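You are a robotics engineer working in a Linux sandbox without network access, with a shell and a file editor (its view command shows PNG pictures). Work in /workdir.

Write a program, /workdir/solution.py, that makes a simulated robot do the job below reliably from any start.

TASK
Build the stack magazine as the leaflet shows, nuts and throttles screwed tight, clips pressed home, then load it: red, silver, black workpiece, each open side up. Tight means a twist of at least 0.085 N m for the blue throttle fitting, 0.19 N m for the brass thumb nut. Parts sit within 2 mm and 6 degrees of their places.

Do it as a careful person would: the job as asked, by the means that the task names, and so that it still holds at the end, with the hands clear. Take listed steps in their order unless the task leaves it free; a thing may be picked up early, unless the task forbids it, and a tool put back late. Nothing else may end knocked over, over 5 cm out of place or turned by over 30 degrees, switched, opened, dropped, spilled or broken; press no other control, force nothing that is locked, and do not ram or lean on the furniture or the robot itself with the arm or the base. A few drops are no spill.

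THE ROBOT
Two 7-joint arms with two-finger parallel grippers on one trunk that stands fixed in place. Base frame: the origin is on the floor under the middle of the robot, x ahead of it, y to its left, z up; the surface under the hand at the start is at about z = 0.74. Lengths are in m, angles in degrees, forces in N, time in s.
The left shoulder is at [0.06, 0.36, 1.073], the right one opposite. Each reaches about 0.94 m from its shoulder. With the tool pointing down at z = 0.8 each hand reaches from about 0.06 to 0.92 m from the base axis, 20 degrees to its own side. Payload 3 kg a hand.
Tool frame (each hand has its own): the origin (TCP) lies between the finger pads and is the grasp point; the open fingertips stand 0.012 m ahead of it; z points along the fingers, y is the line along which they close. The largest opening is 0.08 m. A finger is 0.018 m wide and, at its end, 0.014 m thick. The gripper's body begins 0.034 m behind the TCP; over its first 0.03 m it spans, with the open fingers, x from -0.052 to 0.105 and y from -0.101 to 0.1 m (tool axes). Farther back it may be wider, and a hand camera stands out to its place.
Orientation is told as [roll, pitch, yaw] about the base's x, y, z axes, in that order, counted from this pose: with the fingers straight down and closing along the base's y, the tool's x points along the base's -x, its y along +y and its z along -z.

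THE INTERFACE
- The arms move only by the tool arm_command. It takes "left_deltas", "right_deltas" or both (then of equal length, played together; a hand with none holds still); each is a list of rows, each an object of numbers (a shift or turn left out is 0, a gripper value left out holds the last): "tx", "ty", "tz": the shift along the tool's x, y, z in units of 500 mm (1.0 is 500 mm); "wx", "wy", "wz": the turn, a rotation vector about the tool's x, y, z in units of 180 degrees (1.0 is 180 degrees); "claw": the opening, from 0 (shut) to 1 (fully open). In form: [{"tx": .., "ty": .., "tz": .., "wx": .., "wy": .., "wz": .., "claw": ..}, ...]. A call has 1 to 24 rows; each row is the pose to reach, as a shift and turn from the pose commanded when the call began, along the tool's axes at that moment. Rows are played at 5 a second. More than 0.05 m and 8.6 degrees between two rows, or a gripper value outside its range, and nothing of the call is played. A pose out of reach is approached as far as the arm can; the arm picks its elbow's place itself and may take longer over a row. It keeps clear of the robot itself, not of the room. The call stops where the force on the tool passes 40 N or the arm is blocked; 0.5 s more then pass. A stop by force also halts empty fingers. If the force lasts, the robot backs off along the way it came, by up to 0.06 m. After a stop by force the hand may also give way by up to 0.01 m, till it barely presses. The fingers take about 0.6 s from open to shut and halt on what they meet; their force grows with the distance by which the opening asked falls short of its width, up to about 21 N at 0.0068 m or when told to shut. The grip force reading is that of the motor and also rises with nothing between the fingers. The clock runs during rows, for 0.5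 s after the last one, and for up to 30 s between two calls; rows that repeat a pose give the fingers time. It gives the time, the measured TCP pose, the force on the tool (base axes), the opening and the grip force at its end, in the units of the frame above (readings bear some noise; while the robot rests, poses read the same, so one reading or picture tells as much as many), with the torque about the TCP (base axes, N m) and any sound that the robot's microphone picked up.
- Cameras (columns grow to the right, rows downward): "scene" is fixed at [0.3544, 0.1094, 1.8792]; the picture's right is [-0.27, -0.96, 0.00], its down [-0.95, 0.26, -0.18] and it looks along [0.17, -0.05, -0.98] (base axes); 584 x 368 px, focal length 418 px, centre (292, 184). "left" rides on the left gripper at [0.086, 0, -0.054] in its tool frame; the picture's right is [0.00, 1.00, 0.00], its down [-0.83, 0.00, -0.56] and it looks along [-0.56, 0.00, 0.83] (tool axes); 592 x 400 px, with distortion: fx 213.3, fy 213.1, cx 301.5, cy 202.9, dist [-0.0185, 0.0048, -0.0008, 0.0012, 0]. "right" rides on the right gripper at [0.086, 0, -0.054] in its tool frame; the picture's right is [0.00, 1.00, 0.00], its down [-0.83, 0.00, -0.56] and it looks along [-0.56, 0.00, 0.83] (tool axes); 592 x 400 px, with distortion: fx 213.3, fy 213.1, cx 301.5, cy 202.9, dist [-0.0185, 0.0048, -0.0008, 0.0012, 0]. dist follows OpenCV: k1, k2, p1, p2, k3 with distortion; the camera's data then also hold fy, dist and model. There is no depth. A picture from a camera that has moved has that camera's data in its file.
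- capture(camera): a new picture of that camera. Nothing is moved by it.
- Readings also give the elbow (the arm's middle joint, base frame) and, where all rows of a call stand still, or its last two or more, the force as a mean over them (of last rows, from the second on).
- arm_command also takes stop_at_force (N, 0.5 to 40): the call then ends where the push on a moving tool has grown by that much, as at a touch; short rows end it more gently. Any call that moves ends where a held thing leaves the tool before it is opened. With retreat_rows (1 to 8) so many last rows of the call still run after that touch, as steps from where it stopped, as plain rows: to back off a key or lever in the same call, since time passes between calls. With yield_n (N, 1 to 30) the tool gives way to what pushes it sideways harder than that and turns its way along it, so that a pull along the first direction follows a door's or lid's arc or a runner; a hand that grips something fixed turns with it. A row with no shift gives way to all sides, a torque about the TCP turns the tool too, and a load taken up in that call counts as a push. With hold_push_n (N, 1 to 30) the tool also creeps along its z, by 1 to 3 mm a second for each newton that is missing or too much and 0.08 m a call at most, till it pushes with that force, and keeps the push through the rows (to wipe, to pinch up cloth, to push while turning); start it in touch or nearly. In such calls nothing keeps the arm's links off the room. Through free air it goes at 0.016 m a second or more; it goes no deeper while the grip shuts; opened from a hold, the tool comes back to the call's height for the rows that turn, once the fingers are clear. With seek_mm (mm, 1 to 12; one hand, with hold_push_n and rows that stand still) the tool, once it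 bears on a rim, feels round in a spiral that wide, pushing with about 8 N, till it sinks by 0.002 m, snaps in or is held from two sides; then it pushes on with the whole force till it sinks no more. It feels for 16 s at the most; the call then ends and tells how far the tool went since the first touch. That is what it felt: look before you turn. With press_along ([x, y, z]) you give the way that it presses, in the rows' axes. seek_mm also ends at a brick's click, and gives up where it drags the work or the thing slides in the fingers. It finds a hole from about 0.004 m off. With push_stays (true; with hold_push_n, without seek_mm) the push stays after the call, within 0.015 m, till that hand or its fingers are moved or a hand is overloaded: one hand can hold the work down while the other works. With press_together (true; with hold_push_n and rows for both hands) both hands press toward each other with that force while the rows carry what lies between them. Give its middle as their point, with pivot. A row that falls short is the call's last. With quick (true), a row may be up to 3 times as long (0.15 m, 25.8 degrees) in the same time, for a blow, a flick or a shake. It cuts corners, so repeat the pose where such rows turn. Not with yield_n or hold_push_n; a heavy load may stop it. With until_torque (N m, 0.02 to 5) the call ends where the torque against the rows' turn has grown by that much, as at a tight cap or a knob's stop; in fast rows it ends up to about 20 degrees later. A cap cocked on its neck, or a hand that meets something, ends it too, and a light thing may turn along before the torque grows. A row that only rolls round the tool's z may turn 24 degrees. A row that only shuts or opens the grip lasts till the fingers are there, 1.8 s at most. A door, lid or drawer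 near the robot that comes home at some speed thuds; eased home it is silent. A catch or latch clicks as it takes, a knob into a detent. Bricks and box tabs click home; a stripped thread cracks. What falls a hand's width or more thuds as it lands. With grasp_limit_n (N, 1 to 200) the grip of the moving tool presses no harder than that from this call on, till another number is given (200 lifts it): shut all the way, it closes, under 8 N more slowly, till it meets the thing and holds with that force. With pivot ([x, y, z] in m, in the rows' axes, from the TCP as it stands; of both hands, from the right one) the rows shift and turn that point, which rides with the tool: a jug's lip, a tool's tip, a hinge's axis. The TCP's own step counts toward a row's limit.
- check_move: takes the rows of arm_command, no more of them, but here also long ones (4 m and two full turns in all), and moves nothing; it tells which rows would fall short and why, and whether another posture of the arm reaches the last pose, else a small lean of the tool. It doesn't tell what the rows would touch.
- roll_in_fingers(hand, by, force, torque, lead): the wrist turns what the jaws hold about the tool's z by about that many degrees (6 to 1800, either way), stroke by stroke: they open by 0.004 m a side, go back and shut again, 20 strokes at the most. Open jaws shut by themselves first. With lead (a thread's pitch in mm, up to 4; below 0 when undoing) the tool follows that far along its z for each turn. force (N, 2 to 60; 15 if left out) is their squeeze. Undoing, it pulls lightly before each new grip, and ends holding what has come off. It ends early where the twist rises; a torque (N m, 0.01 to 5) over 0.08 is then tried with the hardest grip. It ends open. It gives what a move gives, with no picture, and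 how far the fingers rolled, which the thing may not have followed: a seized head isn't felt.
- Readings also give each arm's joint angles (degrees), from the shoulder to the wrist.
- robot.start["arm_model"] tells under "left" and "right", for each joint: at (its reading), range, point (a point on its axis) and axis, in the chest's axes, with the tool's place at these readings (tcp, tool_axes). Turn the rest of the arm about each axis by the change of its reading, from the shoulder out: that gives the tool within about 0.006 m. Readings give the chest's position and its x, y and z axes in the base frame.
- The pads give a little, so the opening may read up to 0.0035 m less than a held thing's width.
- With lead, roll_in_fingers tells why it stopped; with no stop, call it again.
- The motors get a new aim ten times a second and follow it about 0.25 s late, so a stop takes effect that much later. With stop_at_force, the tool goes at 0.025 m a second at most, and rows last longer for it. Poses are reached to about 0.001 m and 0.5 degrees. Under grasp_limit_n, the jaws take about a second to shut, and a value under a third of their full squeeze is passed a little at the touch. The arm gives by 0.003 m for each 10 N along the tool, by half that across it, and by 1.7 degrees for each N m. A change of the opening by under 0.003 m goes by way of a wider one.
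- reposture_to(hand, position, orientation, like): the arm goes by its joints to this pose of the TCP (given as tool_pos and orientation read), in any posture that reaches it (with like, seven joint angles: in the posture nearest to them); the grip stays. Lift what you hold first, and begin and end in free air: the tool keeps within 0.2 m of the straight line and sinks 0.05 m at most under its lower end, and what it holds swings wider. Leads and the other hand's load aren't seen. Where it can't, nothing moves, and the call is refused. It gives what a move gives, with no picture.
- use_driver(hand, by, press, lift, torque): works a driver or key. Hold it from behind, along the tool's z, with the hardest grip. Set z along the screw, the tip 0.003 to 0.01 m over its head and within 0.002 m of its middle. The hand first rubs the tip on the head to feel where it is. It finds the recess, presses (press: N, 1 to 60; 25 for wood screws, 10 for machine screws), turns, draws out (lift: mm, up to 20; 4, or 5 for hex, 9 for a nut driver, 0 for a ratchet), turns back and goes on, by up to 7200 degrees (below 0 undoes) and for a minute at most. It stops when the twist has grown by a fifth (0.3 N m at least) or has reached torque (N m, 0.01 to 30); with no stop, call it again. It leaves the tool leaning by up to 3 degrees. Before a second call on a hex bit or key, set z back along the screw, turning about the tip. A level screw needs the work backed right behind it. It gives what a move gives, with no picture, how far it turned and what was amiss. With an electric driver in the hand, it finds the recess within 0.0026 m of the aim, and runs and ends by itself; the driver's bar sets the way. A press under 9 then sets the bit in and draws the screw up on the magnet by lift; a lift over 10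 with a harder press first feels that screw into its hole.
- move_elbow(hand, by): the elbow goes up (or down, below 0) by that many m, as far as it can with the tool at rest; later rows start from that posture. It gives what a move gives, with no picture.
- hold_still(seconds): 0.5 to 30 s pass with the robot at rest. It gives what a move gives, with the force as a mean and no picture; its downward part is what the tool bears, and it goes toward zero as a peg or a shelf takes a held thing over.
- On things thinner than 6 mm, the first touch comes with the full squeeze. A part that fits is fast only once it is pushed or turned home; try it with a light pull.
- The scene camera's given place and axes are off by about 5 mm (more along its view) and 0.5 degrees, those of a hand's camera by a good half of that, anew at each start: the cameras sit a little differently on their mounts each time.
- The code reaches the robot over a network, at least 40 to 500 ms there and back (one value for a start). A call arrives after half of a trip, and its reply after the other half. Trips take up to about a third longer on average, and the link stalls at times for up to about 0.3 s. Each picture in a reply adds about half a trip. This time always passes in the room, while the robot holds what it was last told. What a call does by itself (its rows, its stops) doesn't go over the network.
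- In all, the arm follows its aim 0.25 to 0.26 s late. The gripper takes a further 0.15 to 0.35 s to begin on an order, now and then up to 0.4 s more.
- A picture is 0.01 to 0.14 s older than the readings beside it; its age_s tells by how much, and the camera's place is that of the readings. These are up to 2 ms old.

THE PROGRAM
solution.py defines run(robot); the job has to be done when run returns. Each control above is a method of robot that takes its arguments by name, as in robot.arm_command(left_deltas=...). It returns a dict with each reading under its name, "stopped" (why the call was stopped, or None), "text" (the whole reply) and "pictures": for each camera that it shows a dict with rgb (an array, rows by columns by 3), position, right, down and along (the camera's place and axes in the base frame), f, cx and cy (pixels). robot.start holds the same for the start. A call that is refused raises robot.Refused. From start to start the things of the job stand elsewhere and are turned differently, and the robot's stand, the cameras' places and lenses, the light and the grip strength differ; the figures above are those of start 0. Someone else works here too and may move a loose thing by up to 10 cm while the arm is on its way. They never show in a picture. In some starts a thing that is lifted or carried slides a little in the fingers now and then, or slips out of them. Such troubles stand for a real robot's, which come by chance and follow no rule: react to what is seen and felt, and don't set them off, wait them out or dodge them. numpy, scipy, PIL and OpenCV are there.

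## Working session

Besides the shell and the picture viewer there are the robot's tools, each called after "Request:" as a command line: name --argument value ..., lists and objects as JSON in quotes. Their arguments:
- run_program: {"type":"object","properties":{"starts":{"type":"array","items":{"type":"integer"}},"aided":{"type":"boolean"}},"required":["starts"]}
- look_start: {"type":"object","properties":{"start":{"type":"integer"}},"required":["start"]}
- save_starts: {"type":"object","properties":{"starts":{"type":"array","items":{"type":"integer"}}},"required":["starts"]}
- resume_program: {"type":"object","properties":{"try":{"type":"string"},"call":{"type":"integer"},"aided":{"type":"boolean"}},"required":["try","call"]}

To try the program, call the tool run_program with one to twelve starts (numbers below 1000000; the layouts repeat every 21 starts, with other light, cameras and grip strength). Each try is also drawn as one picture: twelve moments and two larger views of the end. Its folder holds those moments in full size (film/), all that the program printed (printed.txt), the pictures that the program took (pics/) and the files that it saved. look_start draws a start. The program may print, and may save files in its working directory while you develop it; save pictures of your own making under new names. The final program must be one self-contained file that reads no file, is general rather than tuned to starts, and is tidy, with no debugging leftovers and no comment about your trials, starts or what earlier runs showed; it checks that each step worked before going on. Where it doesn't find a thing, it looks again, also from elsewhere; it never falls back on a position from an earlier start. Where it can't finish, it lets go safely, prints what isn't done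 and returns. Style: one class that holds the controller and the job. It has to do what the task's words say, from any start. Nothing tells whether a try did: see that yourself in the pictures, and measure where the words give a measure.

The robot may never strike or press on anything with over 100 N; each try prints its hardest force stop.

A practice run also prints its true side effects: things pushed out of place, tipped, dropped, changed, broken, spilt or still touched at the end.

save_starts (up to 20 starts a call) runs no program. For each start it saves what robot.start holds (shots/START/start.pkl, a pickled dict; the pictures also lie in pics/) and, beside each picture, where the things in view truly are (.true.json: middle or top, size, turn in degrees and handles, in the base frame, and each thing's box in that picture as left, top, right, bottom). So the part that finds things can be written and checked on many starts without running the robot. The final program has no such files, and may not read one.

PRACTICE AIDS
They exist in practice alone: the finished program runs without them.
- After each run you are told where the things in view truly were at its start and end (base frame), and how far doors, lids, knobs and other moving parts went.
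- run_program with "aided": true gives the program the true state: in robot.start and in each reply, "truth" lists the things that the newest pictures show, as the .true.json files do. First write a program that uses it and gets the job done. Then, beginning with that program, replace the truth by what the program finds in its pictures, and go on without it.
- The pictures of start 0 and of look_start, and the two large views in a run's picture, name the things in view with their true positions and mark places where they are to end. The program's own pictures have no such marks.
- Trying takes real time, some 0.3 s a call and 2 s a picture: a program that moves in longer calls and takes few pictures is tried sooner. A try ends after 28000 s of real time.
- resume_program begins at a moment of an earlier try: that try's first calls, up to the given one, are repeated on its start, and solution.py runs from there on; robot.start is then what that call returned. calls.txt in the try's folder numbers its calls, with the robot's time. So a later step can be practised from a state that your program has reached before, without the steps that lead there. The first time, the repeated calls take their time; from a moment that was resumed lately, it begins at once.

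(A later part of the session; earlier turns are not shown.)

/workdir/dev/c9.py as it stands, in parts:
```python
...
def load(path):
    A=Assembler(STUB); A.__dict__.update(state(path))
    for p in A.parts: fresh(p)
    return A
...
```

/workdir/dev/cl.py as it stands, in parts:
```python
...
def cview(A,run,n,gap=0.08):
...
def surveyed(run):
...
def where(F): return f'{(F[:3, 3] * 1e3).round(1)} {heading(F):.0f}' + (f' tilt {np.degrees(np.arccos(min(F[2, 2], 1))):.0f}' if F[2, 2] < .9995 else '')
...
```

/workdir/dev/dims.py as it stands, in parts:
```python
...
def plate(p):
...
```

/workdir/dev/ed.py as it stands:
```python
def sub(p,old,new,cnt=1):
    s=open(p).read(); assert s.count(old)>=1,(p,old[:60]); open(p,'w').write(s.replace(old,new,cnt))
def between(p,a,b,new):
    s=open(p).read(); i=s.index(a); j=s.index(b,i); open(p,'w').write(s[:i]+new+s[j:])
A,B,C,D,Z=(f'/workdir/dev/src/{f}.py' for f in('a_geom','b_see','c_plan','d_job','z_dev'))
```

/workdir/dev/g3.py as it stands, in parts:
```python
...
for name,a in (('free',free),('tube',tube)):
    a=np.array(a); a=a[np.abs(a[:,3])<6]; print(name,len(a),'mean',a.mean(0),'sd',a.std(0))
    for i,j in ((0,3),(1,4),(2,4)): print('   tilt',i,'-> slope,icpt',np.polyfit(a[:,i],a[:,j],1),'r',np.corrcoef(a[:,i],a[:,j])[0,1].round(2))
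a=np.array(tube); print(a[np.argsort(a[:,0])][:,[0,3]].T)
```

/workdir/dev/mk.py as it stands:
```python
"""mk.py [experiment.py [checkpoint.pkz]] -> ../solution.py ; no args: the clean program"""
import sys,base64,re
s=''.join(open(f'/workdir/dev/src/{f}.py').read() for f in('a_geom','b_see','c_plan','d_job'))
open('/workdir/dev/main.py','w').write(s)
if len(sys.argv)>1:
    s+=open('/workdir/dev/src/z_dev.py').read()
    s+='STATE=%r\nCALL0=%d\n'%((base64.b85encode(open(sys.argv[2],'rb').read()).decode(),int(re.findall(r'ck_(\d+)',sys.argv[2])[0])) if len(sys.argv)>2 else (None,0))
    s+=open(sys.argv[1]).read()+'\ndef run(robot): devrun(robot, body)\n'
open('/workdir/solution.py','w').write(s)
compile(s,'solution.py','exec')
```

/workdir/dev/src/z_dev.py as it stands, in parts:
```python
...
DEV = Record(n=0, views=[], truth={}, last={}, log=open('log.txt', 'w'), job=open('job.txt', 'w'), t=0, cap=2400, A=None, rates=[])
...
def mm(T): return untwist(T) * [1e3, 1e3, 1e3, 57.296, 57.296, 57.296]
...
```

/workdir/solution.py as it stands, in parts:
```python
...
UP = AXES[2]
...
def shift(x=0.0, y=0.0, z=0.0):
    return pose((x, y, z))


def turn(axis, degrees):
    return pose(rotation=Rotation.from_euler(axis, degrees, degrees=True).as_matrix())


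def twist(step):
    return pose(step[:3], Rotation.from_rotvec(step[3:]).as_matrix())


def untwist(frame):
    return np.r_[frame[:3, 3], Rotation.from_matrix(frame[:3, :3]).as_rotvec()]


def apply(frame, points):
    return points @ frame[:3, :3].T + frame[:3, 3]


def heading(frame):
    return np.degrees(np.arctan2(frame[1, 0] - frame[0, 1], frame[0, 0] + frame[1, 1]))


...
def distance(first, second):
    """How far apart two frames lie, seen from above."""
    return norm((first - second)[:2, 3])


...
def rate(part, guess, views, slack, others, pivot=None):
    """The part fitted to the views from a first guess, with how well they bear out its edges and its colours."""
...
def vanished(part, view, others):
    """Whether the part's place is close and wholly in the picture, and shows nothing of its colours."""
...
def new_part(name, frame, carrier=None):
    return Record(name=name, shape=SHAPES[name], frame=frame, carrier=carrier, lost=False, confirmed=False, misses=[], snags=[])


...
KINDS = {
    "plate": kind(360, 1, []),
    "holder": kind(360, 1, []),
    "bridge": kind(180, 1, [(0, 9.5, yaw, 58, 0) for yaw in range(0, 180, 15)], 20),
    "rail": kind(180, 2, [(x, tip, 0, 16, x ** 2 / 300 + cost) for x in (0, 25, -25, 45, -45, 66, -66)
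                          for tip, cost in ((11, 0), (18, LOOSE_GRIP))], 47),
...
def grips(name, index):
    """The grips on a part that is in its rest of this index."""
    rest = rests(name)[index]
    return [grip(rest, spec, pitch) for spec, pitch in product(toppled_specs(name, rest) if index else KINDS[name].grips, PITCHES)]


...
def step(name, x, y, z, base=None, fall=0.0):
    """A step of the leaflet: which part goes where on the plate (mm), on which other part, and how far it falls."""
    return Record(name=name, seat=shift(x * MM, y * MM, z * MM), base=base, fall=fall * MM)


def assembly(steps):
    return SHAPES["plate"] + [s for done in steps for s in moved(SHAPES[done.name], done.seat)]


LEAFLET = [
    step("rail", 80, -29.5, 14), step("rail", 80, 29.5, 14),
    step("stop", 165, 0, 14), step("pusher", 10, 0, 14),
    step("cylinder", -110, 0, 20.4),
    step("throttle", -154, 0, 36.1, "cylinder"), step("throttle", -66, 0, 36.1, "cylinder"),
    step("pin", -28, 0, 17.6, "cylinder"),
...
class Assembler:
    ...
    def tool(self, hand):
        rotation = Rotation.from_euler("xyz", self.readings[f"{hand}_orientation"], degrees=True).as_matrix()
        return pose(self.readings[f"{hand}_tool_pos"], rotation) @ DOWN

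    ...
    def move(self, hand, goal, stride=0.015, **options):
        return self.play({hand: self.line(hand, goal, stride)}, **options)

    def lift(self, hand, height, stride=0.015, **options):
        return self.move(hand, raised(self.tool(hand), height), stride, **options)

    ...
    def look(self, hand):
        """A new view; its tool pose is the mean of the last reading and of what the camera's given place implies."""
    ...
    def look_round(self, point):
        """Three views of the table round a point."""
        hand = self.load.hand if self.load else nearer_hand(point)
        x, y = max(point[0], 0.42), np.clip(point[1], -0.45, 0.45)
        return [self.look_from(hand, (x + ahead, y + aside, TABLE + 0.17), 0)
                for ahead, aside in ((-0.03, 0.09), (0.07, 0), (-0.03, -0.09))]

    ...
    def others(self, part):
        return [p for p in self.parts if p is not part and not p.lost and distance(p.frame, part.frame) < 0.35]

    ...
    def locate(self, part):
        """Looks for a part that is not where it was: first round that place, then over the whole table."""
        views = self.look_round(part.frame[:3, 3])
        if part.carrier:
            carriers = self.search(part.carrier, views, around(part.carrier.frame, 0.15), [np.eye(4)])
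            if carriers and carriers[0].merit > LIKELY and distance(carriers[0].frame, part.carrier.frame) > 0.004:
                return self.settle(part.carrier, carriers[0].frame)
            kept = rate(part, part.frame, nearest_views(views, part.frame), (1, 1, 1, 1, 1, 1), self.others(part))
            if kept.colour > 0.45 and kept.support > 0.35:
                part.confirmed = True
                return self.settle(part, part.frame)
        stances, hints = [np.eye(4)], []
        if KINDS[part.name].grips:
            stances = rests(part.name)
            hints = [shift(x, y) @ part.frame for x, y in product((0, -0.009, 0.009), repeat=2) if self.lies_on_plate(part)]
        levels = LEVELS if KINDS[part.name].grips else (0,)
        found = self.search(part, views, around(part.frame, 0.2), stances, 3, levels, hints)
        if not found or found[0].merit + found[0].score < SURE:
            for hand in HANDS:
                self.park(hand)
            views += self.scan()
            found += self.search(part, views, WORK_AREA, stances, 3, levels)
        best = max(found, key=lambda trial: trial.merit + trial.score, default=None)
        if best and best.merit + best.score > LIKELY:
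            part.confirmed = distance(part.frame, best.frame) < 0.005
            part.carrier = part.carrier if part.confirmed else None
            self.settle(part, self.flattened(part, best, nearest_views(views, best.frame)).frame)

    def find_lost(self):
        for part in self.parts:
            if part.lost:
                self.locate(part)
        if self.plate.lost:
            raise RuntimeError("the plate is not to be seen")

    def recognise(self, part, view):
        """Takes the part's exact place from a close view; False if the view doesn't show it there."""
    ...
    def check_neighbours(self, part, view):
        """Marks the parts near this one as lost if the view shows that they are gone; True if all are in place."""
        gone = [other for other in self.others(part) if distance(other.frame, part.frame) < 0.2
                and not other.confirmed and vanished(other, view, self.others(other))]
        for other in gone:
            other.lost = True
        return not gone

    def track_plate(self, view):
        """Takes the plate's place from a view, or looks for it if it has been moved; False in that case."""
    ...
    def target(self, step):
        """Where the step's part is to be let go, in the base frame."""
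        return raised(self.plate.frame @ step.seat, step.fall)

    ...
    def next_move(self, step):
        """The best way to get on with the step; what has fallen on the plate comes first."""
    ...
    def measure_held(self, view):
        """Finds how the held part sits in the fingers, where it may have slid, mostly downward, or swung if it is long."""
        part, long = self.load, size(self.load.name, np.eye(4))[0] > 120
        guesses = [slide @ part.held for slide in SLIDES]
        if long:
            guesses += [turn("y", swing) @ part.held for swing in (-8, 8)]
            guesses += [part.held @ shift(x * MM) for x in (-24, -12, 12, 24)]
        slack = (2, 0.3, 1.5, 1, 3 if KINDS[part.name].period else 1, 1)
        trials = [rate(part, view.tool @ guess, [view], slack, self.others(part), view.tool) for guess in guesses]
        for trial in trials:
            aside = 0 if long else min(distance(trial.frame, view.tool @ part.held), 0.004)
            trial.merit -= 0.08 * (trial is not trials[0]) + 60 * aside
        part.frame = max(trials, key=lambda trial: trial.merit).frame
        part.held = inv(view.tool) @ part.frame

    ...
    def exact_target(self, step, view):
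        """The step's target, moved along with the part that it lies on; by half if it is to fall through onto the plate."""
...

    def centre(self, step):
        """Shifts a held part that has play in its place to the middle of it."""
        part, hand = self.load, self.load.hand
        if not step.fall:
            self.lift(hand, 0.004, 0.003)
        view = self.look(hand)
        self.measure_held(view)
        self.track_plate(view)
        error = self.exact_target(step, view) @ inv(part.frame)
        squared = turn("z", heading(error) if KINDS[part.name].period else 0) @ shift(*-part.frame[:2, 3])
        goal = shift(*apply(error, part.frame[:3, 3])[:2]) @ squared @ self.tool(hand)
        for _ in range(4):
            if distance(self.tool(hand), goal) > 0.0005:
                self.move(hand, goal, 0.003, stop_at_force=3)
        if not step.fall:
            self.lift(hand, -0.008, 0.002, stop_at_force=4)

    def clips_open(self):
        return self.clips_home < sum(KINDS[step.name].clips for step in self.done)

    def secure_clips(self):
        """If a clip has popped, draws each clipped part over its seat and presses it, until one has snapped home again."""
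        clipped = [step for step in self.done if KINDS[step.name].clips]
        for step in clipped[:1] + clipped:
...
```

```bash
cd /workdir/dev; cat > g4.py <<'EOF'
import re,glob,pickle,numpy as np
np.set_printoptions(precision=2,suppress=True,linewidth=200)
O=[]
for r in sorted(glob.glob('../runs/045_*')+glob.glob('../runs/035_*')+glob.glob('../runs/028_*')):
    try: D=pickle.load(open(r+'/dev.pkl','rb'))
    except Exception: continue
    T=D['truth']; J=open(r+'/job.txt').read()
    def at(key,n):
        h=sorted([t for k,h in T.items() if key in k for t in h if t[0]<=n],key=lambda t:t[0]); return np.array(h[-1][1])*1e3
    for seg in J.split('] == ')[1:]:
        m=re.match(r'\d+ (\w+) workpiece',seg)
        if not m or 'rims' not in seg or '!' in seg.split('rims')[0]: continue
        seg=seg[:seg.index('rims')]; H=re.findall(r'\[(\d+)\]   held .*? (#\d )?d \[(.*?)\]',seg)[-2:]
        if len(H)<2 or H[0][1] or H[1][1]: continue
        n=int(re.findall(r'\[(\d+)\]',seg)[-1]); v=[v for v in D['views'] if v['n']==int(H[1][0])][0]
        ex=v['tool'][:3,0]*[1,1,0]; ex/=np.linalg.norm(ex); d=[np.array(h[2].split(),float) for h in H]
        O.append([('red','silver','black').index(m[1]),(at(m[1]+' work',n)-at('magazine tube',n))@ex,d[0][0],d[0][2],d[0][4],d[1][0],d[1][2],d[1][4]])
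O=np.array(O); print('landing x | first dx dz pitch | second dx dz pitch')
for k in range(3): a=O[O[:,0]==k]; print(k,len(a),a[:,1:].mean(0),a[:,1:].std(0))
print('landing vs second dx',np.polyfit(O[:,5],O[:,1],1),np.corrcoef(O[:,5],O[:,1])[0,1],'vs sum',np.polyfit(O[:,5]+O[:,2],O[:,1],1),np.corrcoef(O[:,5]+O[:,2],O[:,1])[0,1])
EOF
python g4.py; sed -i 's/a=a\[np.abs(a\[:,3\])<6\]/a=a[(np.abs(a[:,3])<2.5)\&(np.abs(a[:,0])<1.5)]/' g3.py; python g3.py | head -8
```

```text
landing x | first dx dz pitch | second dx dz pitch
0 28 [ 0.48  0.15  0.2  -0.04  0.42 -0.24 -0.24] [0.82 0.45 0.28 0.24 0.41 0.21 0.14]
1 13 [ 0.08  0.59 -0.58  0.38 -0.02 -0.27  0.49] [0.92 0.5  0.42 0.37 0.21 0.34 0.48]
2 22 [ 0.21  0.34  0.23  0.23  0.11 -0.07 -0.01] [0.54 0.4  0.15 0.08 0.18 0.13 0.06]
landing vs second dx [0.54 0.19] 0.25228221304075377 vs sum [0.29 0.15] 0.21258351847408846
free 45 mean [ 0.04 -0.05 -0.01  0.03  0.09] sd [0.22 0.17 0.21 0.51 0.69]
   tilt 0 -> slope,icpt [0.   0.02] r 0.0
   tilt 1 -> slope,icpt [0.6  0.12] r 0.14
   tilt 2 -> slope,icpt [2.04 0.11] r 0.63
tube 34 mean [-0.02  0.2   0.25  0.38  0.01] sd [0.31 0.29 0.36 0.77 0.6 ]
   tilt 0 -> slope,icpt [-0.32  0.37] r -0.13
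   tilt 1 -> slope,icpt [ 0.64 -0.12] r 0.31
   tilt 2 -> slope,icpt [ 0.67 -0.16] r 0.4
```

```bash
cd /workdir/dev; cat > ed14.py <<'EOF'
from ed import *
sub(D,'''        views = self.look_round(part.frame[:3, 3])
        if part.carrier:
''','''        views = self.look_round(part.frame[:3, 3])
        for view in views if KINDS[part.name].grips else ():
            self.check_neighbours(part, view)
        if part.carrier:
''')
sub(D,'''        for part in self.parts:
            if part.lost:
                self.locate(part)
        if self.plate.lost:
''','''        """Looks once for each part that is lost, or turns out to be so on the way."""
        waiting = list(self.parts)
        while any(part.lost for part in waiting):
            self.locate(waiting.pop([part.lost for part in waiting].index(True)))
        if self.plate.lost:
''')
sub(D,'''                and not other.confirmed and vanished(other, view, self.others(other))]''',
'''                and other is not self.load and not other.confirmed and vanished(other, view, self.others(other))]''')
sub(D,'''        slack = (2, 0.3, 1.5, 1, 3 if KINDS[part.name].period else 1, 1)
''','''        play = 3 if KINDS[part.name].period else 0 if part.name.endswith("workpiece") else 1
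        slack = (2, 0.3, 1.5, 1, play, 1)
''')
between(D,'    def centre(self, step):','    def clips_open(self):','''    def centre(self, step):
        """Shifts a held part that has play in its place to the middle of it; a workpiece must also be level to fall straight."""
        part, hand = self.load, self.load.hand
        if not step.fall:
            self.lift(hand, 0.004, 0.003)
        view = self.look(hand)
        if step.fall:
            part.frame = view.tool @ part.held
        else:
            self.measure_held(view)
        self.track_plate(view)
        error, middle = self.exact_target(step, view) @ inv(part.frame), part.frame[:3, 3]
        axis = self.tool(hand)[:3, :3] @ (part.held[:3, 2] * [1, 0, 1])
        squared = twist(np.r_[0, 0, 0, np.cross(axis, UP)]) if step.fall else turn("z", heading(error))
        goal = shift(*apply(error, middle)[:2], middle[2]) @ squared @ shift(*-middle) @ self.tool(hand)
        for _ in range(6 if step.fall else 4):
            tilt = norm(untwist(self.tool(hand) @ inv(goal))[3:5])
            if np.hypot(distance(self.tool(hand), goal), step.fall * tilt) > 0.00055:
                self.move(hand, goal, 0.003, stop_at_force=3)
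        if not step.fall:
            self.lift(hand, -0.008, 0.002, stop_at_force=4)

''')
EOF
python ed14.py
cat > f4.py <<'EOF'
exec(open('/workdir/dev/cl.py').read())
run='044_start179'; A=surveyed(run)
A.done=LEAFLET[:16]; A.plate.shape=assembly([d for d in A.done if not d.fall])
A.parts=[p for p in A.parts if p.name in('plate','holder','black workpiece')]+[p for p in A.parts if p.name=='silver workpiece']
P={p.name:p for p in A.parts}; S,K=P['silver workpiece'],P['black workpiece']
V=lambda *N:[cview(A,run,n) for n in N]
A.plate.frame=rate(A.plate,A.plate.frame,V(576),(8,8,0,0,0,4),[]).frame
S.frame=shift(.53,.07,.87); S.lost=True
Q=[V(606,608,610),V(616,618,620)]; A.look_round=lambda p:Q.pop(0)
A.find_lost(); print([(p.name,where(p.frame),bool(p.lost)) for p in A.parts])
v=V(613)[0]; print('recognise',A.recognise(S,v),where(S.frame),A.check_neighbours(S,v))
pl=A.next_move(LEAFLET[16]); print(pl.part.name,pl.cost,pl.spot)
# centre with a mocked arm
for name,k,n in (('red workpiece',15,587),('pusher',3,587)):
    A.done=LEAFLET[:k]; v=cview(A,run,n,.0388); part=new_part(name,np.eye(4)); part.hand='right'; A.load=part
    part.held=inv(grips(name,0)[0].pose)@turn('y',.2); T=[v.tool@turn('x',.4)]
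    A.tool=lambda h:T[-1]; A.look=lambda h:v; A.move=lambda h,g,*a,**k:T.append(g); A.lift=lambda *a,**k:None
    if k==3: A.track_plate=lambda v:True
    if k==15:
        h=part.held.copy(); A.measure_held(v); print('held change',mm(inv(h)@part.held))
    A.centre(LEAFLET[k]); F=T[-1]@part.held
    print(name,len(T)-1,'moves; offset',(F-A.target(LEAFLET[k]))[:3,3]*1e3,'axis',np.degrees(F[:2,2]),'roll',np.degrees(T[-1][2,1]),'step',mm(inv(T[0])@T[-1]))
EOF
python f4.py; python mk.py; cp ../solution.py old/clean_ctx14a.py; diff old/clean_ctx13a.py ../solution.py | grep -c '^[<>]'; python -m pyflakes ../solution.py 2>&1 | head -3; awk 'length>135' ../solution.py | wc -l
```

```text
[('plate', '[536.2 145.2 740. ] -94', False), ('holder', '[342.2  88.9 740. ] -89', False), ('black workpiece', '[354.6   4.3 740. ] -0', False), ('silver workpiece', '[425.9   1.  740. ] -0', False)]
recognise True [425.4   0.7 740. ] -0 True
silver workpiece 8.115391046704659 None
held change [ 0.49  0.35  0.37  0.33 -0.    0.02]
red workpiece 1 moves; offset [-0.23  0.43 -0.39] axis [ 0.33 -0.02] roll -5.372969212675875e-05 step [ 0.65  0.42  0.   -0.87 -0.37  0.  ]
pusher 1 moves; offset [ -0.14   0.01 100.49] axis [ 0.89 -1.1 ] roll -0.8678124606243373 step [ -86.87   -0.31   -0.25    0.53   -2.72 -179.39]
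33
python3.13: No module named pyflakes
2
```

```bash
cd /workdir/dev; python - <<'EOF'
from ed import *
sub(D,'''        play = 3 if KINDS[part.name].period else 0 if part.name.endswith("workpiece") else 1
        slack = (2, 0.3, 1.5, 1, play, 1)
''','''        tilts = (0, 0) if part.name.endswith("workpiece") else (1, 3 if KINDS[part.name].period else 1)
        slack = (2, 0.3, 1.5, *tilts, 1)
''')
EOF
python f4.py | tail -4; python mk.py; cp ../solution.py old/clean_ctx14a.py; diff old/clean_ctx13a.py ../solution.py; grep -c "DEV\|pickle\|open(" ../solution.py
```

```text
silver workpiece 8.115391046704659 None
held change [ 0.53  0.3   0.34 -0.   -0.    0.04]
red workpiece 1 moves; offset [-0.23  0.43 -0.42] axis [-0.  0.] roll -3.92426026162512e-05 step [ 0.69  0.47  0.   -0.87 -0.37  0.  ]
pusher 1 moves; offset [ -0.14   0.01 100.49] axis [ 0.89 -1.1 ] roll -0.8678124606243373 step [ -86.87   -0.31   -0.25    0.53   -2.72 -179.39]
1307a1308,1309
>         for view in views if KINDS[part.name].grips else ():
>             self.check_neighbours(part, view)
1334,1336c1336,1339
<         for part in self.parts:
<             if part.lost:
<                 self.locate(part)
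---
>         """Looks once for each part that is lost, or turns out to be so on the way."""
>         waiting = list(self.parts)
>         while any(part.lost for part in waiting):
>             self.locate(waiting.pop([part.lost for part in waiting].index(True)))
1361c1364
<                 and not other.confirmed and vanished(other, view, self.others(other))]
---
>                 and other is not self.load and not other.confirmed and vanished(other, view, self.others(other))]
1575c1578,1579
<         slack = (2, 0.3, 1.5, 1, 3 if KINDS[part.name].period else 1, 1)
---
>         tilts = (0, 0) if part.name.endswith("workpiece") else (1, 3 if KINDS[part.name].period else 1)
>         slack = (2, 0.3, 1.5, *tilts, 1)
1739c1743
<         """Shifts a held part that has play in its place to the middle of it."""
---
>         """Shifts a held part that has play in its place to the middle of it; a workpiece must also be level to fall straight."""
1744c1748,1751
<         self.measure_held(view)
---
>         if step.fall:
>             part.frame = view.tool @ part.held
>         else:
>             self.measure_held(view)
1746,1750c1753,1759
<         error = self.exact_target(step, view) @ inv(part.frame)
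<         squared = turn("z", heading(error) if KINDS[part.name].period else 0) @ shift(*-part.frame[:2, 3])
<         goal = shift(*apply(error, part.frame[:3, 3])[:2]) @ squared @ self.tool(hand)
<         for _ in range(4):
<             if distance(self.tool(hand), goal) > 0.0005:
---
>         error, middle = self.exact_target(step, view) @ inv(part.frame), part.frame[:3, 3]
>         axis = self.tool(hand)[:3, :3] @ (part.held[:3, 2] * [1, 0, 1])
>         squared = twist(np.r_[0, 0, 0, np.cross(axis, UP)]) if step.fall else turn("z", heading(error))
>         goal = shift(*apply(error, middle)[:2], middle[2]) @ squared @ shift(*-middle) @ self.tool(hand)
>         for _ in range(6 if step.fall else 4):
>             tilt = norm(untwist(self.tool(hand) @ inv(goal))[3:5])
>             if np.hypot(distance(self.tool(hand), goal), step.fall * tilt) > 0.00055:
3
```

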